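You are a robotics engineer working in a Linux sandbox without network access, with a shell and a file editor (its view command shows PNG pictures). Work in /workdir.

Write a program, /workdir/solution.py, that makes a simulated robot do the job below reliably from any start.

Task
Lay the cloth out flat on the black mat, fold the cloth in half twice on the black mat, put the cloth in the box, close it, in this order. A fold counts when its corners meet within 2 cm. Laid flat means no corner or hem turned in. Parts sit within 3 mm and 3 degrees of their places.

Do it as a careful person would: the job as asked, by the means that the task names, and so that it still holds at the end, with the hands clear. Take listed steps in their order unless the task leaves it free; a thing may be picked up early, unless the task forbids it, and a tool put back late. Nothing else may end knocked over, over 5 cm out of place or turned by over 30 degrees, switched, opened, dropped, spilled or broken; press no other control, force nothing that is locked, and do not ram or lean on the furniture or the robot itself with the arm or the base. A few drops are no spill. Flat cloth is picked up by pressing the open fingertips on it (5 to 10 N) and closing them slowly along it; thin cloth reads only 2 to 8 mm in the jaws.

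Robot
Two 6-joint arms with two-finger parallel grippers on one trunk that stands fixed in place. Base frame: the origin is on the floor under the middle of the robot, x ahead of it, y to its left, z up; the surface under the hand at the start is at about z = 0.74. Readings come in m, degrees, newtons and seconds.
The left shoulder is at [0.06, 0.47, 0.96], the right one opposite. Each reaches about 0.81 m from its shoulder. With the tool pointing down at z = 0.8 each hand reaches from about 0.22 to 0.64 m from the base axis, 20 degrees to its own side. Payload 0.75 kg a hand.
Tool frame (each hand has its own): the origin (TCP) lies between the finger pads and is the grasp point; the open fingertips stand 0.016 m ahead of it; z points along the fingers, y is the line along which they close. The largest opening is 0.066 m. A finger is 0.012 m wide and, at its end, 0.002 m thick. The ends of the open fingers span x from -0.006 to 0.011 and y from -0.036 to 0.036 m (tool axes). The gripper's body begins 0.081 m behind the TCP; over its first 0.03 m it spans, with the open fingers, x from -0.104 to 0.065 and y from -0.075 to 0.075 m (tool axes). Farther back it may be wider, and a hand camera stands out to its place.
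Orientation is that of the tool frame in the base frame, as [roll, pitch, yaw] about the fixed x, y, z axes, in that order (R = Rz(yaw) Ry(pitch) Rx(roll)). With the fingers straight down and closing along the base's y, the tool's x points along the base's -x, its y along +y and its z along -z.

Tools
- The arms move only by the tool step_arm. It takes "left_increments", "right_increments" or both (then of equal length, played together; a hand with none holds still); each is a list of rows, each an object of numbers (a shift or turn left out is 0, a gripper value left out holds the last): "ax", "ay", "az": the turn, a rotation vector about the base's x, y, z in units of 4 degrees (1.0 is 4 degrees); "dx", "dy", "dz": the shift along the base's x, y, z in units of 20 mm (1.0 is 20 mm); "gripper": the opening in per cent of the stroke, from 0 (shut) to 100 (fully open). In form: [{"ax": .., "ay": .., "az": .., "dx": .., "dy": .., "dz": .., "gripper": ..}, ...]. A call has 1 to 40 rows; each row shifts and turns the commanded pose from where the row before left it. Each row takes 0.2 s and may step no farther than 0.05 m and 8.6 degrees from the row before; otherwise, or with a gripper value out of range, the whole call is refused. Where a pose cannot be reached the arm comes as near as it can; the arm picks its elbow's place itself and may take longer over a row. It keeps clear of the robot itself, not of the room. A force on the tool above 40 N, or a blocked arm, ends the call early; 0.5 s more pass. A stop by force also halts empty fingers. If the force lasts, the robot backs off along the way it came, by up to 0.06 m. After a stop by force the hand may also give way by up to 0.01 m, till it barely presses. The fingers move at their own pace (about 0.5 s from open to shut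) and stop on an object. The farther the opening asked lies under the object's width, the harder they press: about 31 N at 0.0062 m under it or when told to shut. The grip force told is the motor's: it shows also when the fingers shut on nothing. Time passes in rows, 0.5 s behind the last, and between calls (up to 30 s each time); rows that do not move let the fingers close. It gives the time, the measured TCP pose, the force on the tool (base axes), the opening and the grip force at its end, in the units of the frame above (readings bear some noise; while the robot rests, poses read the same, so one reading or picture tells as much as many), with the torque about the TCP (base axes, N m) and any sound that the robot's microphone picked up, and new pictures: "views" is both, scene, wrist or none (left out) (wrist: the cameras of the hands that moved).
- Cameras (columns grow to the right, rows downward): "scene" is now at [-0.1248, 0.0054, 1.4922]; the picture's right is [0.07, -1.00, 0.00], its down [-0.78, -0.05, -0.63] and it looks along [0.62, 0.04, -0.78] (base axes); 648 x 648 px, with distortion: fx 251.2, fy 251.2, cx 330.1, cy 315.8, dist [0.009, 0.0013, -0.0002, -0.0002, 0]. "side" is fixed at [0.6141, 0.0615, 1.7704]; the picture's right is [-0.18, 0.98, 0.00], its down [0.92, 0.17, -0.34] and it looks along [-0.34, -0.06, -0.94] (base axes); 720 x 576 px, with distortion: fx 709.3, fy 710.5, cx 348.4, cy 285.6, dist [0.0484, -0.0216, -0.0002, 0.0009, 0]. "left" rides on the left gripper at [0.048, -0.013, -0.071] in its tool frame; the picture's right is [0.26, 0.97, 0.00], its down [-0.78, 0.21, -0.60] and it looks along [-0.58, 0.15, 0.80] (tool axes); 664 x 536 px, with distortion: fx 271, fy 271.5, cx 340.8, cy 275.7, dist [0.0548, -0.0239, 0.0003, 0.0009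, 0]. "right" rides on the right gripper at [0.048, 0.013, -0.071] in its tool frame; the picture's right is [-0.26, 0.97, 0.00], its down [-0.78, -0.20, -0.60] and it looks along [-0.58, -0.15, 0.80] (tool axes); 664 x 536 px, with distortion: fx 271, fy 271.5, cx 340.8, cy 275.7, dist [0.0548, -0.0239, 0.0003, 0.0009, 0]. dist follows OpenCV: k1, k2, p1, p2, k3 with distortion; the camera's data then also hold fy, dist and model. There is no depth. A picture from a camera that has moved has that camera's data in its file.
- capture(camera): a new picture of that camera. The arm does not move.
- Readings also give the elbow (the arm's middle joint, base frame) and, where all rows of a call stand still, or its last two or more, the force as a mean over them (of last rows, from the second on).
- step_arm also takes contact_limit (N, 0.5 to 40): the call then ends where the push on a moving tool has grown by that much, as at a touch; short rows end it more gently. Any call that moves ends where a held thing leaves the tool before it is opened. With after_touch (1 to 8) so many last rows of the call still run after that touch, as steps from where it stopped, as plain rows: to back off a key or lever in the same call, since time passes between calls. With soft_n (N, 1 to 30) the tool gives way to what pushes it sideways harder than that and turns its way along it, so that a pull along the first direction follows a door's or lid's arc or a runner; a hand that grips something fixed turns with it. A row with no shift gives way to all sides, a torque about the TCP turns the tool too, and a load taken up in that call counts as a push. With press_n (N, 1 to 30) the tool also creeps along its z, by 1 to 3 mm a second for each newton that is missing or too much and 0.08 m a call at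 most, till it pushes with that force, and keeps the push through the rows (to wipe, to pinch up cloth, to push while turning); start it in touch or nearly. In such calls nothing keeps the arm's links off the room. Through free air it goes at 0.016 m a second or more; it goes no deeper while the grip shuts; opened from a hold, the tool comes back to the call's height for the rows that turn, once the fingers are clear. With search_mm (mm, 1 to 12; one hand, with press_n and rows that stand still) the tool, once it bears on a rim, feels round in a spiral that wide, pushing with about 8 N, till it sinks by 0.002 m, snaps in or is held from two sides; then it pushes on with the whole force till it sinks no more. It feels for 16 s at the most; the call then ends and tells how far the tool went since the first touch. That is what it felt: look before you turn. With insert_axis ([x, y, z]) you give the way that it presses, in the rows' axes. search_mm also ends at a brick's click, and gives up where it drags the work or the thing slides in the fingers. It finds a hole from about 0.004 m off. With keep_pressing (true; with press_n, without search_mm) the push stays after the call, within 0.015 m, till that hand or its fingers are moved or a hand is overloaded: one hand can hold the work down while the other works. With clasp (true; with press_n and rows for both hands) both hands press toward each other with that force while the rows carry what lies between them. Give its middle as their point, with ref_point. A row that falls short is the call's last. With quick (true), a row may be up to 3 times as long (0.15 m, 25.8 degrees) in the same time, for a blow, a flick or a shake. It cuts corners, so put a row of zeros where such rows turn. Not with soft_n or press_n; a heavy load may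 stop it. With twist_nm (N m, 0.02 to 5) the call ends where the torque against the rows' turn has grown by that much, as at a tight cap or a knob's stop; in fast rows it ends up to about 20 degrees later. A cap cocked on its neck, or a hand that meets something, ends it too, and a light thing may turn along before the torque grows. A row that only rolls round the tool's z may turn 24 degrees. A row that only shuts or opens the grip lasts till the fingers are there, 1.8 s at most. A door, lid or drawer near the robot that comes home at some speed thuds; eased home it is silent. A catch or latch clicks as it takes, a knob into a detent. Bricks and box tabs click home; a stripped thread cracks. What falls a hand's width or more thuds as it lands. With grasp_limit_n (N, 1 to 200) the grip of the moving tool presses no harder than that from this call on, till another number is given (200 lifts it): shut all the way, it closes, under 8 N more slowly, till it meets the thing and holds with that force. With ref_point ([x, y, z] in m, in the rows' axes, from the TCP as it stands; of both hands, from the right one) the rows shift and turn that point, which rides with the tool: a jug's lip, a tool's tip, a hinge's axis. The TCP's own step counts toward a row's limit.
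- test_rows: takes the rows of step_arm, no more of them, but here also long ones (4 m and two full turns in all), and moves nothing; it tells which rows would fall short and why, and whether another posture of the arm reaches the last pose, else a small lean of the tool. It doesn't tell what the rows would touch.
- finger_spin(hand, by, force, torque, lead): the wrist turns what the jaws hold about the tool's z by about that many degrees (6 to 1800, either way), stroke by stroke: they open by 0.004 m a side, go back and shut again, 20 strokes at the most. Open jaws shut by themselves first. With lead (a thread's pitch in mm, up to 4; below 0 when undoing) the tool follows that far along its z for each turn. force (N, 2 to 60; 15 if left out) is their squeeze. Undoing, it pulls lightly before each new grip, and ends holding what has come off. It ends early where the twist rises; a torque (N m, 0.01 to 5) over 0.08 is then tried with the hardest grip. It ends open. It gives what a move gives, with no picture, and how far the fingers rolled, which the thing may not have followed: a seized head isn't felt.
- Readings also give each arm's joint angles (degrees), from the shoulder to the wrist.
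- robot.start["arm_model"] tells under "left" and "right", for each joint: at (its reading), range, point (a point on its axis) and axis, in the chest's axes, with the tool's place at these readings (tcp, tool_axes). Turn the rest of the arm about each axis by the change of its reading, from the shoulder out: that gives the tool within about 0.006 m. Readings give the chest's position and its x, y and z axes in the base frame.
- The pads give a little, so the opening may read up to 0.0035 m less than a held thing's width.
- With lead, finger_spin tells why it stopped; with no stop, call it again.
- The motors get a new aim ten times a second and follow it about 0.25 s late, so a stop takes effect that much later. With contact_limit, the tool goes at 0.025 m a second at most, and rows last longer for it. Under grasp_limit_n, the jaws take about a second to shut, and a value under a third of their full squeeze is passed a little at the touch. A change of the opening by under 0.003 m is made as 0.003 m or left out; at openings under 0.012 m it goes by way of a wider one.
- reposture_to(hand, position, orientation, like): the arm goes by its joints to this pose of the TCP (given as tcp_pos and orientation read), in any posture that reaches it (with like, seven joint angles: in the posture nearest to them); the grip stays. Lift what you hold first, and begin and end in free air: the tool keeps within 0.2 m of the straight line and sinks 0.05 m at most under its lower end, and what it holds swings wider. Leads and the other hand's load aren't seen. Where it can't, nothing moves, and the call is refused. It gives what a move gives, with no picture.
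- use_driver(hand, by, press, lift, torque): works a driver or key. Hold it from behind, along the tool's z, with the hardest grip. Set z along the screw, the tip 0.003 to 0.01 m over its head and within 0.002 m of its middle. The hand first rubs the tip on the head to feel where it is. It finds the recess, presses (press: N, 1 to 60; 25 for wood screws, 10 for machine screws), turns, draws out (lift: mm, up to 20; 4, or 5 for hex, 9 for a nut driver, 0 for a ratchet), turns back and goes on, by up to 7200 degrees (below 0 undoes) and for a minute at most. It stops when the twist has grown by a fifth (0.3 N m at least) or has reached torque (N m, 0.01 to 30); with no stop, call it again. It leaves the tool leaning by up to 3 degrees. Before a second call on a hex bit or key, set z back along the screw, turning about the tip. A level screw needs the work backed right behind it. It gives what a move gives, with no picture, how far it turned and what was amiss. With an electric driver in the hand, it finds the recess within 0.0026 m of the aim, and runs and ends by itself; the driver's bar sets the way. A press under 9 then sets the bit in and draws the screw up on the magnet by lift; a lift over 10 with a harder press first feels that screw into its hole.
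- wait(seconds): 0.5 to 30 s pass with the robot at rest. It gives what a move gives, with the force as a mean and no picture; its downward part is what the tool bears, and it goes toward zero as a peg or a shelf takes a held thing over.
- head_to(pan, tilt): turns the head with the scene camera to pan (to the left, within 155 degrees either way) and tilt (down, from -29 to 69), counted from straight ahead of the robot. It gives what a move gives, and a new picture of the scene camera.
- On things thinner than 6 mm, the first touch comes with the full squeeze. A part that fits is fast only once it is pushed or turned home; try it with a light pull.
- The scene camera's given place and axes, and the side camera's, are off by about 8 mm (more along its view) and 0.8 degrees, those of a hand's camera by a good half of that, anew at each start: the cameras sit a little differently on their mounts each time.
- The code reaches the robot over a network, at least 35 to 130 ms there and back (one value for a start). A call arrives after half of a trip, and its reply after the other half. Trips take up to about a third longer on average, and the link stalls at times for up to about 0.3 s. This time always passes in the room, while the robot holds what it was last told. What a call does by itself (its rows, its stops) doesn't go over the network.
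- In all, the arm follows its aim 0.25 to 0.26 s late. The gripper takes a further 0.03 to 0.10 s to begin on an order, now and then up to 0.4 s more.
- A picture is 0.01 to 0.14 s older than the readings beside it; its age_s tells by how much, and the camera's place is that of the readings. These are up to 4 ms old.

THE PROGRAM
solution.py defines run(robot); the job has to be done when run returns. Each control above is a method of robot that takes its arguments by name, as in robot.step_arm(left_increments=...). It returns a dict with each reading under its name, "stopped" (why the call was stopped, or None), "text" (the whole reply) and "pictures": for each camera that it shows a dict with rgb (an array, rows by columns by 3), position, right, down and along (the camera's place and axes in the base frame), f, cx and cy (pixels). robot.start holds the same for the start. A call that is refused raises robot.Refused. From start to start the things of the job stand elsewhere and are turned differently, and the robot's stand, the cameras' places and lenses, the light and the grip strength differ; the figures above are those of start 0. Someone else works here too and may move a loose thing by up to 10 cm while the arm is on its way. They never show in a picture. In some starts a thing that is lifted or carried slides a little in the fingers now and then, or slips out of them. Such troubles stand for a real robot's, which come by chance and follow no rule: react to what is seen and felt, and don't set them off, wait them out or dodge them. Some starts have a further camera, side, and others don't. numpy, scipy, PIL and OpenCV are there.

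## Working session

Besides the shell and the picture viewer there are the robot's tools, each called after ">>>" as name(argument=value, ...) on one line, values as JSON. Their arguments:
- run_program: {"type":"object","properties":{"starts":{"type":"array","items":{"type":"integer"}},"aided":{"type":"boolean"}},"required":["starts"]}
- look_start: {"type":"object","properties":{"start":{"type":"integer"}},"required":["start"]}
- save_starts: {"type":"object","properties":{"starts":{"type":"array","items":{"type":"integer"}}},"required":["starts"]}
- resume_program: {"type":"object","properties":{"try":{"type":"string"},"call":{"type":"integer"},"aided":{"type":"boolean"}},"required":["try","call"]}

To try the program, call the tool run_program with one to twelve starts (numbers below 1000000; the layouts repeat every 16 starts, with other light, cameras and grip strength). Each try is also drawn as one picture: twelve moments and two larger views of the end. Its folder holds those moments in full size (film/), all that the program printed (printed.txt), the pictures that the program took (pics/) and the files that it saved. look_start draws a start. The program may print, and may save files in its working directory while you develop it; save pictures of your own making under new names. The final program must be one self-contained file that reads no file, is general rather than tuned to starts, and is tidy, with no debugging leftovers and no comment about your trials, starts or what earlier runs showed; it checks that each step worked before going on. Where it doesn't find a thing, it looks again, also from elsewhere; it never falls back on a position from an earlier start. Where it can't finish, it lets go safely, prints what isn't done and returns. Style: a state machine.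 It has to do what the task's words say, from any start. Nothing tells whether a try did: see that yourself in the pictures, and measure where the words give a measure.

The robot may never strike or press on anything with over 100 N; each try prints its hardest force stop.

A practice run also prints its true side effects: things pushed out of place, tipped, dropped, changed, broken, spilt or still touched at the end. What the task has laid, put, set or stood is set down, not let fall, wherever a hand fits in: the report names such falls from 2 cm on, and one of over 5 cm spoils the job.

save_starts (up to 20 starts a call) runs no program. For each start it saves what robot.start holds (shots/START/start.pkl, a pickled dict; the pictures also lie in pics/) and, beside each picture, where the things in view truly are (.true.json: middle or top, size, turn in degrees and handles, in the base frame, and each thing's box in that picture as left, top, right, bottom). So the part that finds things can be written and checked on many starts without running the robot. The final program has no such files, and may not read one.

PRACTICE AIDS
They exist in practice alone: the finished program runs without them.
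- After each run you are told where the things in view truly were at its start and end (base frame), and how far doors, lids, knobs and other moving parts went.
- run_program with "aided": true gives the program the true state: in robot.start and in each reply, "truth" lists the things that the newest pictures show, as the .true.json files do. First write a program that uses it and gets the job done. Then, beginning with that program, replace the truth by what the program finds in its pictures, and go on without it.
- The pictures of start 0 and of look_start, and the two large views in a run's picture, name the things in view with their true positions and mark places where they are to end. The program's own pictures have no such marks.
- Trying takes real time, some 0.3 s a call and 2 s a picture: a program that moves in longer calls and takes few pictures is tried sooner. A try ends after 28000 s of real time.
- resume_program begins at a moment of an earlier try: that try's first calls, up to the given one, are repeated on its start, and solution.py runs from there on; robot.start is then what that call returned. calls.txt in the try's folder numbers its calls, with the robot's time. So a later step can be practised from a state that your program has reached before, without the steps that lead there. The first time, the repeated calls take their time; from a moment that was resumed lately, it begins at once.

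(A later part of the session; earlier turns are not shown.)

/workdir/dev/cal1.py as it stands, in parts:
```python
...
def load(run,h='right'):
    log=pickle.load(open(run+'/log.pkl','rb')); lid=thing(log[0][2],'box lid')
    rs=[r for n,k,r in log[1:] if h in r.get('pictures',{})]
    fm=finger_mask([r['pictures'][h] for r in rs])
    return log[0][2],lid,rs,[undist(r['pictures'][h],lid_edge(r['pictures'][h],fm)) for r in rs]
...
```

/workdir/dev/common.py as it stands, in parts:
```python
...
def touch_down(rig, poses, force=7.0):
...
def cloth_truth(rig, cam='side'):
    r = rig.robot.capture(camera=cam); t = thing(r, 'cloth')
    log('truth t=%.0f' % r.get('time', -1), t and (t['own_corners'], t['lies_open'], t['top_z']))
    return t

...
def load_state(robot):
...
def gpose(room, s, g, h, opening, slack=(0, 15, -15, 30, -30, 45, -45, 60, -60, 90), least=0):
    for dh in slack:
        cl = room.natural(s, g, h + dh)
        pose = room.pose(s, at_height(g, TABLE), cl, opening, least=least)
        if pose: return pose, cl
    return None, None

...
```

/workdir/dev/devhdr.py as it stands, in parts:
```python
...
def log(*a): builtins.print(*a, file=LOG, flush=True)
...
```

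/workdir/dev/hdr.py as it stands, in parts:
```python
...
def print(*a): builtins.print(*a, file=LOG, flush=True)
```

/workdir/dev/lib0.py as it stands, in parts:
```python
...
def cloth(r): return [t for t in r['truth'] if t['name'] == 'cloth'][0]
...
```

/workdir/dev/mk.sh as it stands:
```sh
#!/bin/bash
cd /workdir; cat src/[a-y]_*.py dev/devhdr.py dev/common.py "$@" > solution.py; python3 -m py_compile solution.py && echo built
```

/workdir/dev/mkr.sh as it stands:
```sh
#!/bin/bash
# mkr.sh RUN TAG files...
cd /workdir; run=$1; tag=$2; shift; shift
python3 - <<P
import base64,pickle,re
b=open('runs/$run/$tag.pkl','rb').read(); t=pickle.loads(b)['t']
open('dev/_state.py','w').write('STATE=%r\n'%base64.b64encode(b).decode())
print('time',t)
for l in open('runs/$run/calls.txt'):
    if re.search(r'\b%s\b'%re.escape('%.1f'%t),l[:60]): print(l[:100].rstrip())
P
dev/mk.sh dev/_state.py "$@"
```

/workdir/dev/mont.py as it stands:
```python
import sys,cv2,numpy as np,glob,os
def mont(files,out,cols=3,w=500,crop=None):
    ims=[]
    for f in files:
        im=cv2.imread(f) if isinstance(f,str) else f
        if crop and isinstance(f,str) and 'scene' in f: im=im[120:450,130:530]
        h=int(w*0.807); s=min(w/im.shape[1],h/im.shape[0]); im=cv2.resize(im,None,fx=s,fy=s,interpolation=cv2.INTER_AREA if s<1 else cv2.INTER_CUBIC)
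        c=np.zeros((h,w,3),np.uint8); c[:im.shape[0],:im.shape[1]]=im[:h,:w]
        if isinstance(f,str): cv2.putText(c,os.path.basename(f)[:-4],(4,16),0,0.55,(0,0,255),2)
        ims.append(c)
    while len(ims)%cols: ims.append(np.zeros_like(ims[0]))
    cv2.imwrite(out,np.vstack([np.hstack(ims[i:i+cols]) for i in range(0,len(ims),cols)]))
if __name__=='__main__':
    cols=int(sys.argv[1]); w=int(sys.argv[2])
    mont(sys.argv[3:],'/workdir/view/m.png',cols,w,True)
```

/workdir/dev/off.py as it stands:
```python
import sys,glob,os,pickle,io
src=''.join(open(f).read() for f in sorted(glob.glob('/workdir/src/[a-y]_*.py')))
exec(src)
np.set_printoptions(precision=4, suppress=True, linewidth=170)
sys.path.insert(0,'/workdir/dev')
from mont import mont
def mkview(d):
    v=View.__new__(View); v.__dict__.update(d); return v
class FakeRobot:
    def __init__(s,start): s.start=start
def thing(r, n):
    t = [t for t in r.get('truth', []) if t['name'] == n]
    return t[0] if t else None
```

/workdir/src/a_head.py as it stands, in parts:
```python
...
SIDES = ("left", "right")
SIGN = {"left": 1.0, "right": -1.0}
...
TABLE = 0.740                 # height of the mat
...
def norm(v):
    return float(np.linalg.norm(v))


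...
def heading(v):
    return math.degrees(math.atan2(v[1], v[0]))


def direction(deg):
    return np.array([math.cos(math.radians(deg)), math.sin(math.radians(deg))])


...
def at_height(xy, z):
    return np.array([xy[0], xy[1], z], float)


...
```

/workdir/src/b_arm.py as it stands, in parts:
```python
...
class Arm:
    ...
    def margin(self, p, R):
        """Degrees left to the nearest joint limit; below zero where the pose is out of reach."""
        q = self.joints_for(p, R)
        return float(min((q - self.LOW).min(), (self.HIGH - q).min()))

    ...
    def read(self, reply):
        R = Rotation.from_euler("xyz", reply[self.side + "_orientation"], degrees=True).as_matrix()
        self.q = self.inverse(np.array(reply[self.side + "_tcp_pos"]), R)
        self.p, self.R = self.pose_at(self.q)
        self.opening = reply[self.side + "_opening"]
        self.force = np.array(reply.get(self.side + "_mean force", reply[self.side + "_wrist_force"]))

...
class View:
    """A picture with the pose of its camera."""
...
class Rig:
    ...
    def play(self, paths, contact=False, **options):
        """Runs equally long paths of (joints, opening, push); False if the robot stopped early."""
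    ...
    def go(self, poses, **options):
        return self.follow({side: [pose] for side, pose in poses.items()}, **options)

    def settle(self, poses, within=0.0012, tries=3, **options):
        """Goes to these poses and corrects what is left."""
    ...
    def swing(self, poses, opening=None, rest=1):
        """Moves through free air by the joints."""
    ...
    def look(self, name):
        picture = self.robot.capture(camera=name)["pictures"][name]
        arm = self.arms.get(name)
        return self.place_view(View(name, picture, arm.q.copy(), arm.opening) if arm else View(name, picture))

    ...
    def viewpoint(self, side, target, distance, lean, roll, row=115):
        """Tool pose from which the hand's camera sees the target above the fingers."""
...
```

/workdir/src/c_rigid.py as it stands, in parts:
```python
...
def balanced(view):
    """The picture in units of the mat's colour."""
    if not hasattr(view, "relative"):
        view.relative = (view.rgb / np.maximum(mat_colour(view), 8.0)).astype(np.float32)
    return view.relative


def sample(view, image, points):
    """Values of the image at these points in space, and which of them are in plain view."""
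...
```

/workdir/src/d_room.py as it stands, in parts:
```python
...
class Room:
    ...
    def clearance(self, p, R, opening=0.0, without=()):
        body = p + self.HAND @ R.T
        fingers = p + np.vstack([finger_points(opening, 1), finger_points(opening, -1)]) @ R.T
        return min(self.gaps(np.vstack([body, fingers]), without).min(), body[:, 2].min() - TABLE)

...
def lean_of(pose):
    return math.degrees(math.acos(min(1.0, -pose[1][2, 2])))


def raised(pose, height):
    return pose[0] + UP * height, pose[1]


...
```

View /workdir/view/m.png

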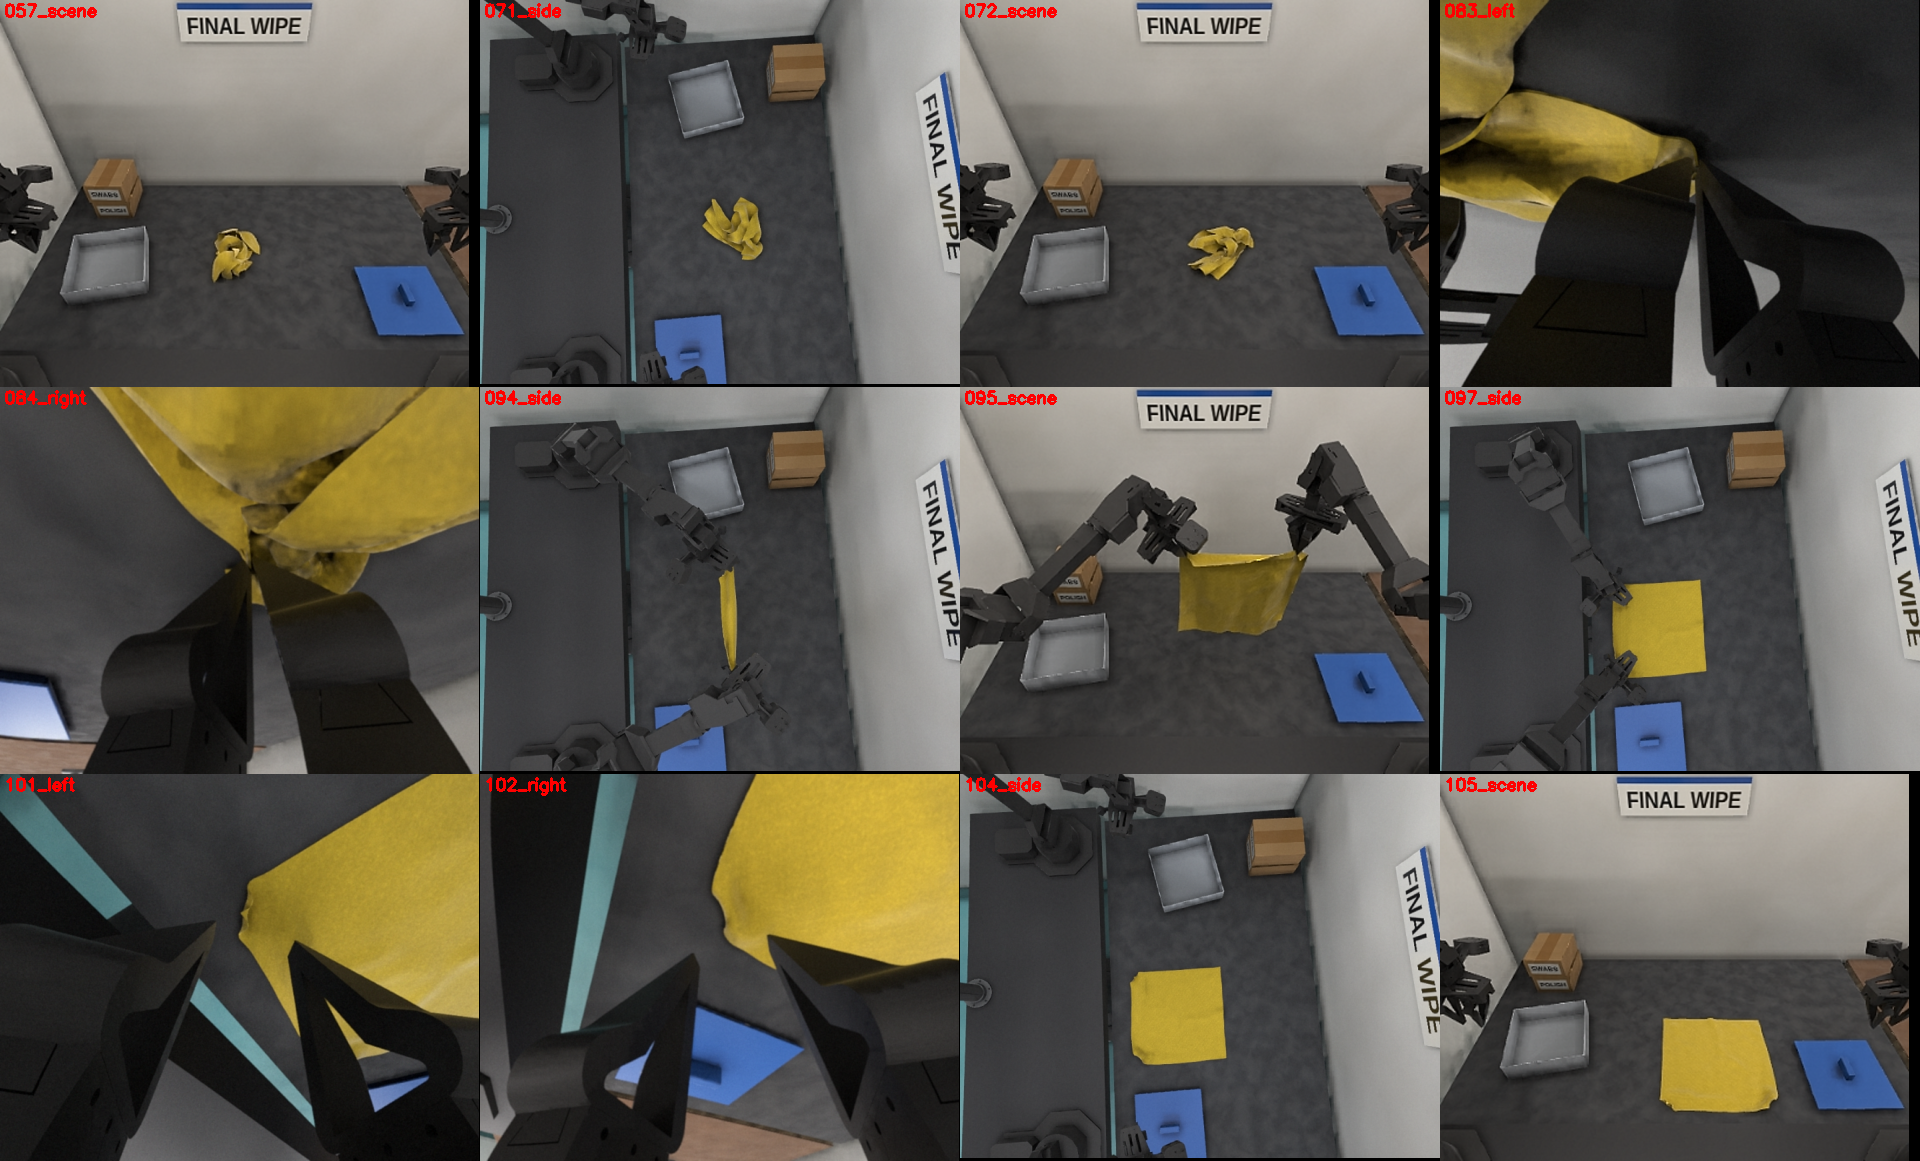

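```bash
cd /workdir && cat > dev/lg <<'E'
#!/bin/bash
sed 's/np.float64//g; s/array//g; s/  */ /g; s/(\[ */[/g; s/\])/]/g; s/\(\.[0-9][0-9][0-9][0-9]\)[0-9]*/\1/g' "$@" | cut -c1-${W:-200}
E
chmod +x dev/lg; dev/lg runs/011_start22/log.txt | head -8; dev/lg runs/011_start20/log.txt | sed -n 10,22p; dev/lg runs/011_start22/log.txt | grep -B5 -A3 "0.0212"; ls runs/011_start20/pics/*.png | sed -n 24,34p; python3 dev/mont.py 4 480 $(ls runs/011_start20/pics/*.png | sed -n 24,29p) $(ls runs/011_start0/pics/*side.png | tail -6)
```

```text
survey {'lid': [0.48 , -0.3227, 98.9317], 'box': [0.3985, 0.2824, 45.7819]} [1 1 1 1 1 1 1 1 1 1 1 1 1 1 1 1 1 1 1 1]
lid grip 0.0
lid held 0.0083 0.0
put margin 22.7530
carried 0.0083 [ 0.1355 2.5426 32.9309]
put 0.0083 [ 0.7188 -1.1575 0.4263] [1.4 0.2 3.2]
SAVED s0 time 77.2
truth t=-1 [[0.328, 0.036, 0.741], [0.4, -0.056, 0.741], [0.419, -0.142, 0.741], [0.401, 0.059, 0.749]], 0.19, 0.805)
pair 3 2 0.2126 [0.2193 0.9747 0.2303 0.3327]
{'left': [0.524 , 0.0414], 'right': [0.4349, -0.1188]} {'left': 59.8391, 'right': 186.9230} {'left': 15.0000, 'right': 0.0}
 touch {'left': ((3.5), [0.7, -0.1, 3.4], [1.3, -1.5, 1.1]), 'right': ((0.4), [2. , 1.2, 2.4], [-3.9, -3.5, 9.3])}
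 touch {'left': ((1.2), [0.3, 0.2, 2.2], [-7.9, 6.7, 4.6]), 'right': ((-0.0), [2.1, 1.2, 2.4], [-5.6, -3.7, 8.5])}
 pinched {'left': (0.0116, 0.1, [-4.1, -6.3, 2.2]), 'right': (0.0072, 0.2, [6.4, 0.2, 2.4])}
 carried True {'left': ([0.523, 0.041, 0.881], 0.008, 15), 'right': ([0.433, -0.12 , 0.881], 0.0072, 0)} 
 carried True {'left': ([0.501, -0.001, 1.088], 0.008, 36), 'right': ([0.499, -0.199, 1.084], 0.0072, 6)} 
 carried True {'left': ([0.501, 0.007, 1.081], 0.008, 36), 'right': ([0.501, -0.205, 1.078], 0.0072, 6)} 
stretch 0.1060 0.4 [ 9.4 -11. 5.6] [11.7 6.9 5.6]
 carried True {'left': ([0.498, 0.013, 1.091], 0.008, 33), 'right': ([0.5 , -0.213, 1.081], 0.0072, 6)} 
stretch 0.1120 -1.7 [-8.9 9.1 -5.6] [11.6 7.2 6.7]
 carried True {'left': ([0.5 , 0.017, 1.076], 0.008, 33), 'right': ([0.5 , -0.218, 1.081], 0.0072, 6)} 
stretch 0.1180 1.0 [ 9.7 -11.6 4.9] [11.5 7.5 7.3]
truth t=-1 [[0.551, 0.0, 0.751], [0.534, -0.237, 0.741], [0.289, -0.219, 0.741], [0.263, -0.005, 0.762]], 0.75, 0.765)
exposed [((0.5827), [-0.9897, 0.1429]), ((0.3041), [-0.6603, 0.751 ]), ((0.3235), [0.4147, 0.91 ]), ((0.7189), [0.7043, -0.7099])]
pair 2 1 0.2456 [0.6828 0.3041 0.3235 0.929 ]
{'left': [0.2965, -0.2026], 'right': [0.5221, -0.2235]} {'left': 20.4988, 'right': 131.3200} {'left': 45.0000, 'right': 0.0}
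 touch {'left': ((0.8), [1.5, -2.8, 1.8], [-2.8, 4.8, 10.2]), 'right': ((0.5), [4.2, 1.9, 8. ], [4.6, 1.7, 11.6])}
 pinched {'left': (0.0212, 0.4, [8.4, -0.6, 1.6]), 'right': (0.0184, 1.4, [-0.4, 6.7, 6.1])}
 carried True {'left': ([0.296, -0.204, 0.894], 0.0212, 36), 'right': ([0.526, -0.224, 0.884], 0.0212, 0)} 
 carried True {'left': ([0.501, -0.001, 1.074], 0.0212, 36), 'right': ([0.502, -0.2 , 1.085], 0.0212, 6)} 
 carried True {'left': ([0.5 , 0.008, 1.085], 0.0212, 36), 'right': ([0.501, -0.204, 1.086], 0.0212, 3)} 
stretch 0.1060 0.0 [ 7.2 -9.8 3.4] [1.3 0.3 1.9]
 carried True {'left': ([0.498, 0.011, 1.094], 0.0212, 33), 'right': ([0.497, -0.212, 1.068], 0.0212, 3)} 
stretch 0.1120 -0.8 [-2. 2.3 0.6] [5.8 2.9 2.3]
 carried True {'left': ([0.502, 0.018, 1.075], 0.0212, 33), 'right': ([0.501, -0.218, 1.082], 0.0212, 3)} 
stretch 0.1180 0.2 [ 9.8 -10.8 4.5] [12.4 7.2 6.9]
 carried True {'left': ([0.501, 0.024, 1.084], 0.0212, 33), 'right': ([0.5 , -0.224, 1.08 ], 0.0212, 3)} 
stretch 0.1240 -0.1 [ 10.6 -10.5 5.8] [13.7 7.2 6.6]
 carried True {'left': ([0.499, 0.031, 1.093], 0.0212, 30), 'right': ([0.5 , -0.23 , 1.081], 0.0212, 3)} 
stretch 0.1300 -1.1 [-8.6 7.4 -5.4] [12.5 8.1 7.3]
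 carried True {'left': ([0.5 , 0.035, 1.076], 0.0212, 30), 'right': ([0.5 , -0.237, 1.08 ], 0.0212, 3)} 
stretch 0.1360 0.1 [ 10.1 -11.3 5. ] [11.6 7.5 6.4]
 carried True {'left': ([0.499, 0.042, 1.083], 0.0212, 30), 'right': ([0.499, -0.242, 1.085], 0.0212, 0)} 
stretch 0.1420 0.3 [ 10. -10.7 4.6] [-10.7 -5.1 -6.1]
 carried True {'left': ([0.499, 0.05 , 1.093], 0.0212, 27), 'right': ([0.501, -0.248, 1.084], 0.0212, 0)} 
stretch 0.1480 -2.0 [-8.2 7.9 -5.7] [6.4 2.4 3.2]
 carried True {'left': ([0.501, 0.053, 1.075], 0.0212, 27), 'right': ([0.501, -0.254, 1.072], 0.0212, 0)} 
stretch 0.1540 0.8 [ 10.5 -10.1 4.7] [13.8 7. 7.4]
 carried True {'left': ([0.501, 0.06 , 1.083], 0.0212, 27), 'right': ([0.499, -0.26 , 1.079], 0.0212, 0)} 
stretch 0.1600 0.2 [ 10. -10. 6.6] [9.1 5.2 4.2]
truth t=-1 [[0.551, 0.0, 0.751], [0.528, -0.236, 0.741], [0.292, -0.218, 0.75], [0.26, -0.005, 0.761]], 0.75, 0.765)
 carried True {'left': ([0.268, 0.059, 0.748], 0.0212, 0), 'right': ([0.281, -0.256, 0.757], 0.0214, 0)} 
truth t=-1 [[0.551, 0.0, 0.751], [0.528, -0.236, 0.741], [0.283, -0.216, 0.751], [0.26, -0.005, 0.761]], 0.75, 0.765)
SAVED s2 time 163.2
truth t=-1 [[0.551, 0.0, 0.751], [0.528, -0.237, 0.741], [0.284, -0.216, 0.751], [0.26, -0.005, 0.761]], 0.75, 0.765)
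runs/011_start20/pics/042_right.png
runs/011_start20/pics/056_side.png
runs/011_start20/pics/057_scene.png
runs/011_start20/pics/068_left.png
runs/011_start20/pics/069_right.png
runs/011_start20/pics/084_side.png
runs/011_start20/pics/085_scene.png
runs/011_start20/pics/088_side.png
runs/011_start20/pics/091_left.png
runs/011_start20/pics/092_right.png
runs/011_start20/pics/095_side.png
```

View /workdir/view/m.png

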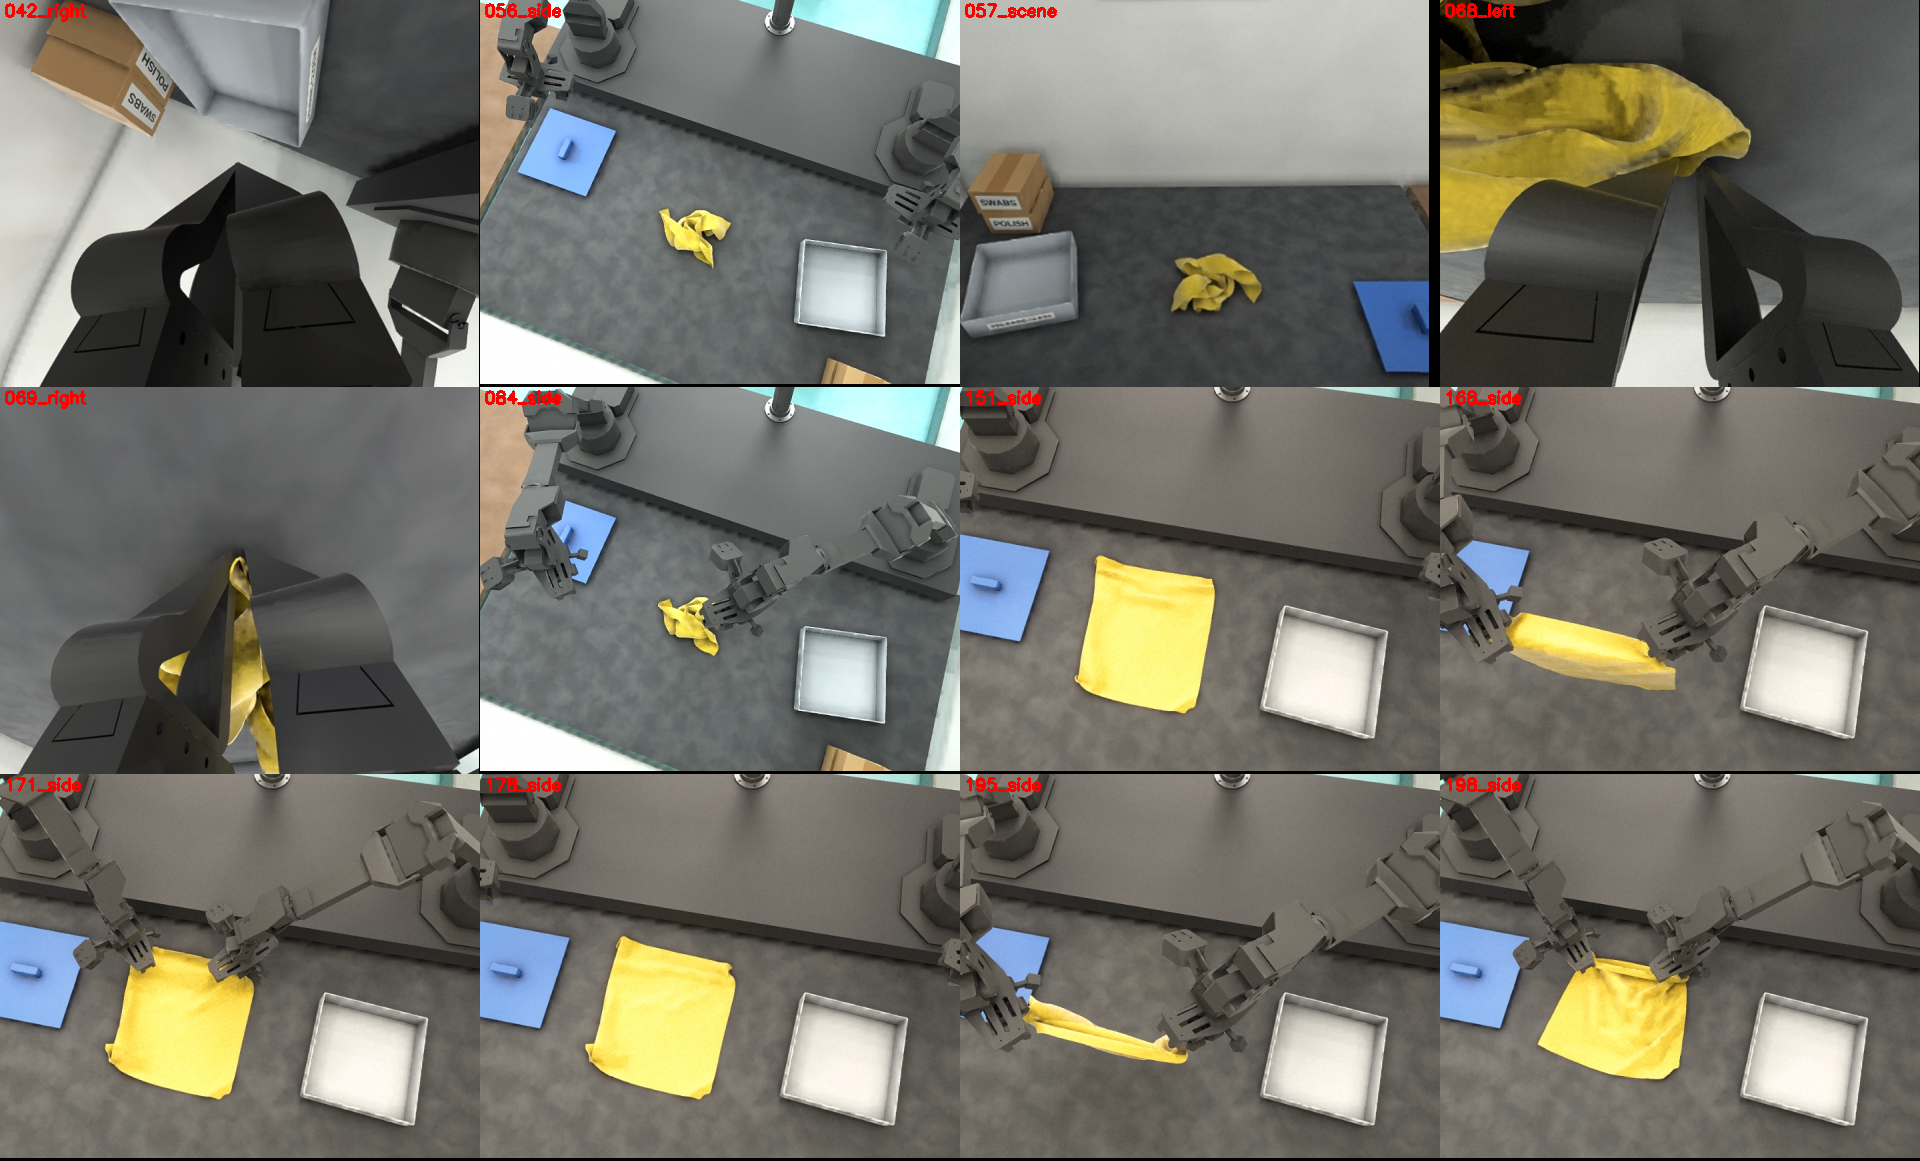

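```bash
cd /workdir && cat > dev/t_col.py <<'E'
exec(open('/workdir/dev/off.py').read())
import json
for n in range(0,32,2):
    st=pickle.load(open(f'shots/{n}/start.pkl','rb'))
    out=[]
    for cam in ('scene','left','right'):
        v=View(cam,st['pictures'][cam]); im=balanced(v)
        T=json.load(open(f'shots/{n}/pics/000_{cam}.true.json'))['things']
        for t in T:
            if t['name']=='cloth' or 'swabs' in t['name']:
                l,tp,r,b=t['box']; px=im[max(tp,0):b,max(l,0):r].reshape(-1,3); px=px[(px[:,0]-px[:,2])>0.3*px[:,0]+0.1]
                if len(px)<50: continue
                hue=(px[:,1]-px[:,2])/(px[:,0]-px[:,2]); sat=1-px[:,2]/px[:,0]
                out.append('%s %s h%s s%s d%s'%(cam[0],t['name'][:2],np.percentile(hue,[3,50,97]).round(2),np.percentile(sat,[5,50]).round(2),np.percentile(px[:,0]-px[:,2],[50]).round(1)))
    print(n,' | '.join(out))
E
python3 dev/t_col.py | sed 's/  */ /g'
```

```text
0 s cl h[0.74 0.78 0.81] s[0.44 0.65] d[1.8] | l cl h[0.73 0.8 0.84] s[0.42 0.65] d[2.8] | r cl h[0.75 0.81 0.86] s[0.44 0.65] d[2.9]
2 s cl h[0.71 0.77 0.81] s[0.43 0.65] d[1.8] | l cl h[0.73 0.79 0.83] s[0.43 0.63] d[2.8] | r cl h[0.75 0.81 0.85] s[0.43 0.64] d[2.6]
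4 s cl h[0.69 0.76 0.79] s[0.44 0.7 ] d[2.] | l cl h[0.73 0.8 0.83] s[0.45 0.71] d[2.9] | r cl h[0.74 0.81 0.83] s[0.41 0.69] d[3.3]
6 s cl h[0.72 0.77 0.81] s[0.44 0.64] d[1.6] | l cl h[0.72 0.8 0.86] s[0.44 0.64] d[2.7] | r cl h[0.74 0.8 0.85] s[0.42 0.63] d[2.8]
8 s cl h[0.68 0.77 0.8 ] s[0.41 0.65] d[1.6] | l cl h[0.72 0.79 0.82] s[0.39 0.63] d[2.5] | r cl h[0.73 0.79 0.82] s[0.41 0.63] d[2.6]
10 s cl h[0.72 0.76 0.8 ] s[0.42 0.65] d[1.6] | l cl h[0.69 0.77 0.79] s[0.43 0.66] d[2.8] | r cl h[0.74 0.8 0.86] s[0.4 0.64] d[3.]
12 s cl h[0.71 0.77 0.81] s[0.44 0.65] d[1.6] | l cl h[0.71 0.78 0.83] s[0.44 0.65] d[2.9] | r cl h[0.7 0.75 0.79] s[0.41 0.6 ] d[2.5]
14 s cl h[0.72 0.77 0.81] s[0.43 0.66] d[1.8] | l cl h[0.75 0.81 0.84] s[0.41 0.68] d[3.3] | r cl h[0.75 0.81 0.84] s[0.43 0.64] d[3.]Traceback (most recent call last):
  File "/workdir/dev/t_col.py", line 11, in <module>
    l,tp,r,b=t['box']; px=im[max(tp,0):b,max(l,0):r].reshape(-1,3); px=px[(px[:,0]-px[:,2])>0.3*px[:,0]+0.1]
             ~^^^^^^^
KeyError: 'box'
```

```bash
cd /workdir && cat > src/e_sight.py <<'E'

# ---------------------------------------------------------------- the cloth in pictures

def yellowness(view):
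    """Above zero on the cloth, below zero elsewhere."""
    if not hasattr(view, "yellow"):
        red, green, blue = cv2.GaussianBlur(balanced(view), (0, 0), 0.7).transpose(2, 0, 1)
        strength = red - blue - 0.25 * red - 0.28
        hue = 8.0 * (green - blue - 0.6 * (red - blue))
        view.yellow = np.clip(np.minimum(strength, hue), -0.5, 0.5)
    return view.yellow


class Outline:
    """The cloth's outline on the mat: what every view that sees a spot takes for cloth."""
    CELL = 0.002
    ORIGIN = np.array([0.14, -0.64])
    SHAPE = (360, 630)

    def __init__(self, views, height=0.002):
        cells = np.indices(self.SHAPE).reshape(2, -1).T
        points = np.c_[self.ORIGIN + cells * self.CELL, np.full(len(cells), TABLE + height)]
        score = np.full(len(cells), np.inf)
        for view in views:
            values, seen = sample(view, yellowness(view), points)
            score = np.where(seen, np.minimum(score, values), score)
        self.seen = np.isfinite(score).reshape(self.SHAPE)
        mask = ndimage.binary_closing(self.seen & (score.reshape(self.SHAPE) > 0), iterations=1)
        labels, count = ndimage.label(mask)
        self.mask = ndimage.binary_fill_holes(labels == 1 + np.argmax(np.bincount(labels.ravel(), minlength=2)[1:]))
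        self.area = float(self.mask.sum()) * self.CELL ** 2
        self.points = self.ORIGIN + np.argwhere(self.mask) * self.CELL
E
cat >> dev/common.py <<'E'

def topview(view, centre, half=0.06, px=400, z=0.742):
    g = np.stack(np.meshgrid(np.linspace(half, -half, px), np.linspace(half, -half, px), indexing='ij'), -1).reshape(-1, 2) + np.asarray(centre)[:2]
    v, seen = sample(view, view.rgb, np.c_[g, np.full(len(g), z)])
    return (v * seen[:, None]).reshape(px, px, 3)[..., ::-1].astype(np.uint8).copy()

SHOTS = []
def shot(im, text=''):
    im = im.copy(); cv2.putText(im, text, (4, 18), 0, 0.6, (0, 0, 255), 2); SHOTS.append(im); cv2.imwrite('shot%02d.png' % len(SHOTS), im)

def peek(rig, room, targets, dist=0.20):
    poses = {}
    for s, c in targets.items():
        for l in range(0, 60, 4):
            poses[s] = rig.viewpoint(s, at_height(c, TABLE), dist, l, 0)
            if rig.arms[s].margin(*poses[s]) > 2 and room.clearance(*poses[s]) > 0.01: break
    rig.swing(poses, rest=2)
    return {s: rig.look(s) for s in targets}

def corner_in(view, guess, outward):
    o = Outline([view]); p = o.points[np.linalg.norm(o.points - guess[:2], axis=1) < 0.05]
    return p[np.argmax(p @ outward)]

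def pinch(rig, poses, opening, force=7.0, rows=8):
    rig.go({s: raised(p, 0.05) for s, p in poses.items()}, opening=opening)
    touch_down(rig, poses, force)
    ok = rig.play({s: [(rig.arms[s].goal, o, force) for o in np.r_[np.linspace(opening, 0, rows + 1)[1:], 0, 0]] for s in poses}, contact=True)
    if not ok:
        log('  STOPPED', rig.stopped, rig.reply['text'][:300])
        ok = rig.play({s: [(rig.arms[s].goal, 0.0, force)] * 3 for s in poses}, contact=True)
    log('  pinched', {s: (rig.arms[s].opening, rig.reply[s + '_grip_force'], ((rig.arms[s].p - poses[s][0]) * 1000).round(1)) for s in poses})
E
cat > dev/e10.py <<'E'
def run(robot):
    rig, room, _ = load_state(robot)
    t = cloth_truth(rig); oc = np.array(t['own_corners']); idx = {'left': 0, 'right': 1}
    out = {'left': direction(45), 'right': direction(-45)}
    for name, dh, opening, inset, force, spread in (('diag24', 0, 0.024, 0.022, 6, 5), ('diag36', 0, 0.036, 0.028, 6, 5), ('hemx', 45, 0.028, 0.028, 6, 5), ('diag24 free', 0, 0.024, 0.022, 6, 0)):
        V = peek(rig, room, {s: oc[idx[s]] for s in SIDES}); C = {s: corner_in(V[s], oc[idx[s]], out[s]) for s in SIDES}
        log('==', name, C)
        P, CL, G = {}, {}, {}
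        for s in SIDES:
            shot(topview(V[s], oc[idx[s]]), 'before ' + name)
            G[s] = C[s] - out[s] * inset
            P[s], CL[s] = gpose(room, s, G[s], heading(out[s]) + dh * SIGN[s], opening)
        log(CL, {s: lean_of(P[s]) for s in SIDES})
        rig.swing({s: raised(p, 0.08) for s, p in P.items()}, opening=opening); pinch(rig, P, opening, force)
        rig.go({s: (P[s][0] + [-0.04, -0.006 * SIGN[s], 0.08], P[s][1]) for s in SIDES}, step=0.015)
        log('held', [a.opening for a in rig.arms.values()]); cloth_truth(rig)
        for s in SIDES: shot(rig.look(s).rgb[60:360, 190:490, ::-1], 'held')
        P = {s: (P[s][0] + at_height(out[s] * 0.004, 0), P[s][1]) for s in SIDES}
        if spread: touch_down(rig, P, spread)
        else: rig.settle({s: raised(P[s], 0.005) for s in SIDES})
        rig.play({s: [(rig.arms[s].goal, o, spread) for o in np.r_[np.linspace(0.004, opening, 6), opening]] for s in SIDES}, contact=True)
        rig.go({s: raised(P[s], 0.06) for s in SIDES}, step=0.015)
        oc = np.array(cloth_truth(rig)['own_corners'])
    V = peek(rig, room, {s: oc[idx[s]] for s in SIDES})
    for s in SIDES: shot(topview(V[s], oc[idx[s]]), 'end')
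E
dev/mkr.sh 011_start8 s2 dev/e10.py
```

```text
time 150.6
86 150.6 s step_arm
87 150.6 s capture
built
```

>>> resume_program(try="011_start8", call=86, aided=true)

```text
start 8: the program ran to its end; ended at 289 s after 92 calls; force stops 0; side effects: none; picture: runs/012_start8/film.png
truly, at the start (base frame, m): cloth middle [0.515, 0.004, 0.765], its own corners [[0.417, 0.065, 0.741], [0.496, -0.016, 0.741], [0.524, -0.073, 0.741], [0.528, 0.066, 0.741]], 20% lying open; black mat top [0.533, -0.02, 0.74], turned -90.0 degrees; box top [0.467, 0.376, 0.744], turned -169.0 degrees; cloth box middle [0.467, 0.376, 0.77], turned -169.0 degrees; box lid middle [0.484, -0.312, 0.759], turned 31.0 degrees
truly, at the end (base frame, m): cloth middle [0.416, -0.128, 0.744], its own corners [[0.571, 0.003, 0.741], [0.538, -0.268, 0.741], [0.28, -0.239, 0.741], [0.279, 0.019, 0.751]], 89% lying open; black mat top [0.533, -0.02, 0.74], turned -90.0 degrees; box top [0.467, 0.376, 0.744], turned -169.0 degrees; cloth box middle [0.467, 0.376, 0.77], turned -169.0 degrees; box lid middle [0.361, -0.463, 0.759], turned 1.0 degrees
```

```bash
cd /workdir; dev/lg runs/012_start8/log.txt | grep -v touch; python3 - <<'E'
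import sys,glob,cv2
sys.path.insert(0,'dev')
from mont import mont
f=sorted(glob.glob('runs/012_start8/shot*.png')); print(len(f))
mont([cv2.imread(x) for x in f],'view/m.png',4,380)
E
```

```text
truth t=-1 [[0.565, 0.044, 0.742], [0.559, -0.264, 0.741], [0.287, -0.231, 0.741], [0.264, 0.028, 0.75]], 0.97, 0.755)
== diag24 {'left': [0.558, 0.046], 'right': [0.554, -0.262]}
{'left': 45.0000, 'right': 135.0} {'left': 21.0, 'right': 0.0}
 STOPPED stopped in row 6 (right hand): the held thing left the tool; the commanded pose is now the measured one time: 171.3
left_tcp_pos: [0.5438, 0.0287, 0.7618]
left_orientation: [-179.3, 21.9, 135.3]
left_wrist_force: [-4.3, 3.4, 3.8]
left_mean force: [-7.8, 5.53, 10.21]
left_wrist_torque: [-0.07, -0.04, -0.02]
left_opening: 0.0053
left_grip_force: 0.0
left_joint angles: [41.8, 63.6, 0.0, 44.4, 2.3, 50.2, 
 pinched {'left': (0.0, 16.0, [-0. , -3.6, 1.2]), 'right': (0.0, 16.7, [0.3, -2.6, 3.4])}
held [0.0, 0.0]
truth t=-1 [[0.562, 0.045, 0.743], [0.557, -0.265, 0.741], [0.286, -0.231, 0.741], [0.268, 0.03, 0.75]], 0.96, 0.755)
truth t=-1 [[0.563, 0.046, 0.741], [0.56, -0.268, 0.741], [0.286, -0.231, 0.741], [0.268, 0.03, 0.75]], 0.97, 0.755)
== diag36 {'left': [0.558, 0.048], 'right': [0.556, -0.266]}
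{'left': 45.0, 'right': 135.0} {'left': 21.0, 'right': 0.0}
 pinched {'left': (0.0032, 2.8, [3.9, -2.1, 1.3]), 'right': (0.0024, 21.3, [4.7, 0.2, 3.6])}
held [0.0, 0.0024]
truth t=-1 [[0.567, 0.032, 0.741], [0.523, -0.249, 0.765], [0.278, -0.233, 0.741], [0.271, 0.026, 0.751]], 0.94, 0.786)
truth t=-1 [[0.561, 0.032, 0.741], [0.563, -0.259, 0.741], [0.276, -0.237, 0.741], [0.273, 0.023, 0.751]], 0.95, 0.761)
== hemx {'left': [0.556, 0.034], 'right': [0.558, -0.256]}
{'left': 90.0, 'right': 90.0} {'left': 45.0000, 'right': 0.0}
 pinched {'left': (0.0007, 4.3, [2.4, 2.6, 1.2]), 'right': (0.0024, 8.2, [0.1, 3. , 3.7])}
held [0.0, 0.0018]
truth t=-1 [[0.571, 0.023, 0.741], [0.514, -0.263, 0.756], [0.276, -0.237, 0.741], [0.274, 0.023, 0.751]], 0.9, 0.799)
truth t=-1 [[0.571, 0.026, 0.741], [0.527, -0.265, 0.741], [0.28, -0.239, 0.741], [0.276, 0.02, 0.751]], 0.92, 0.766)
== diag24 free {'left': [0.566, 0.028], 'right': [0.54 , -0.252]}
{'left': 45.0000, 'right': 135.0} {'left': 27.0000, 'right': 0.0}
 pinched {'left': (0.0, 16.6, [3.4, -0. , 1.2]), 'right': (0.0046, 4.0, [2.3, -0.4, 4.7])}
held [0.0, 0.0021]
truth t=-1 [[0.573, 0.004, 0.741], [0.494, -0.259, 0.792], [0.28, -0.239, 0.741], [0.276, 0.02, 0.751]], 0.84, 0.823)
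truth t=-1 [[0.571, 0.003, 0.741], [0.538, -0.268, 0.741], [0.28, -0.239, 0.741], [0.279, 0.019, 0.751]], 0.89, 0.771)
18
```

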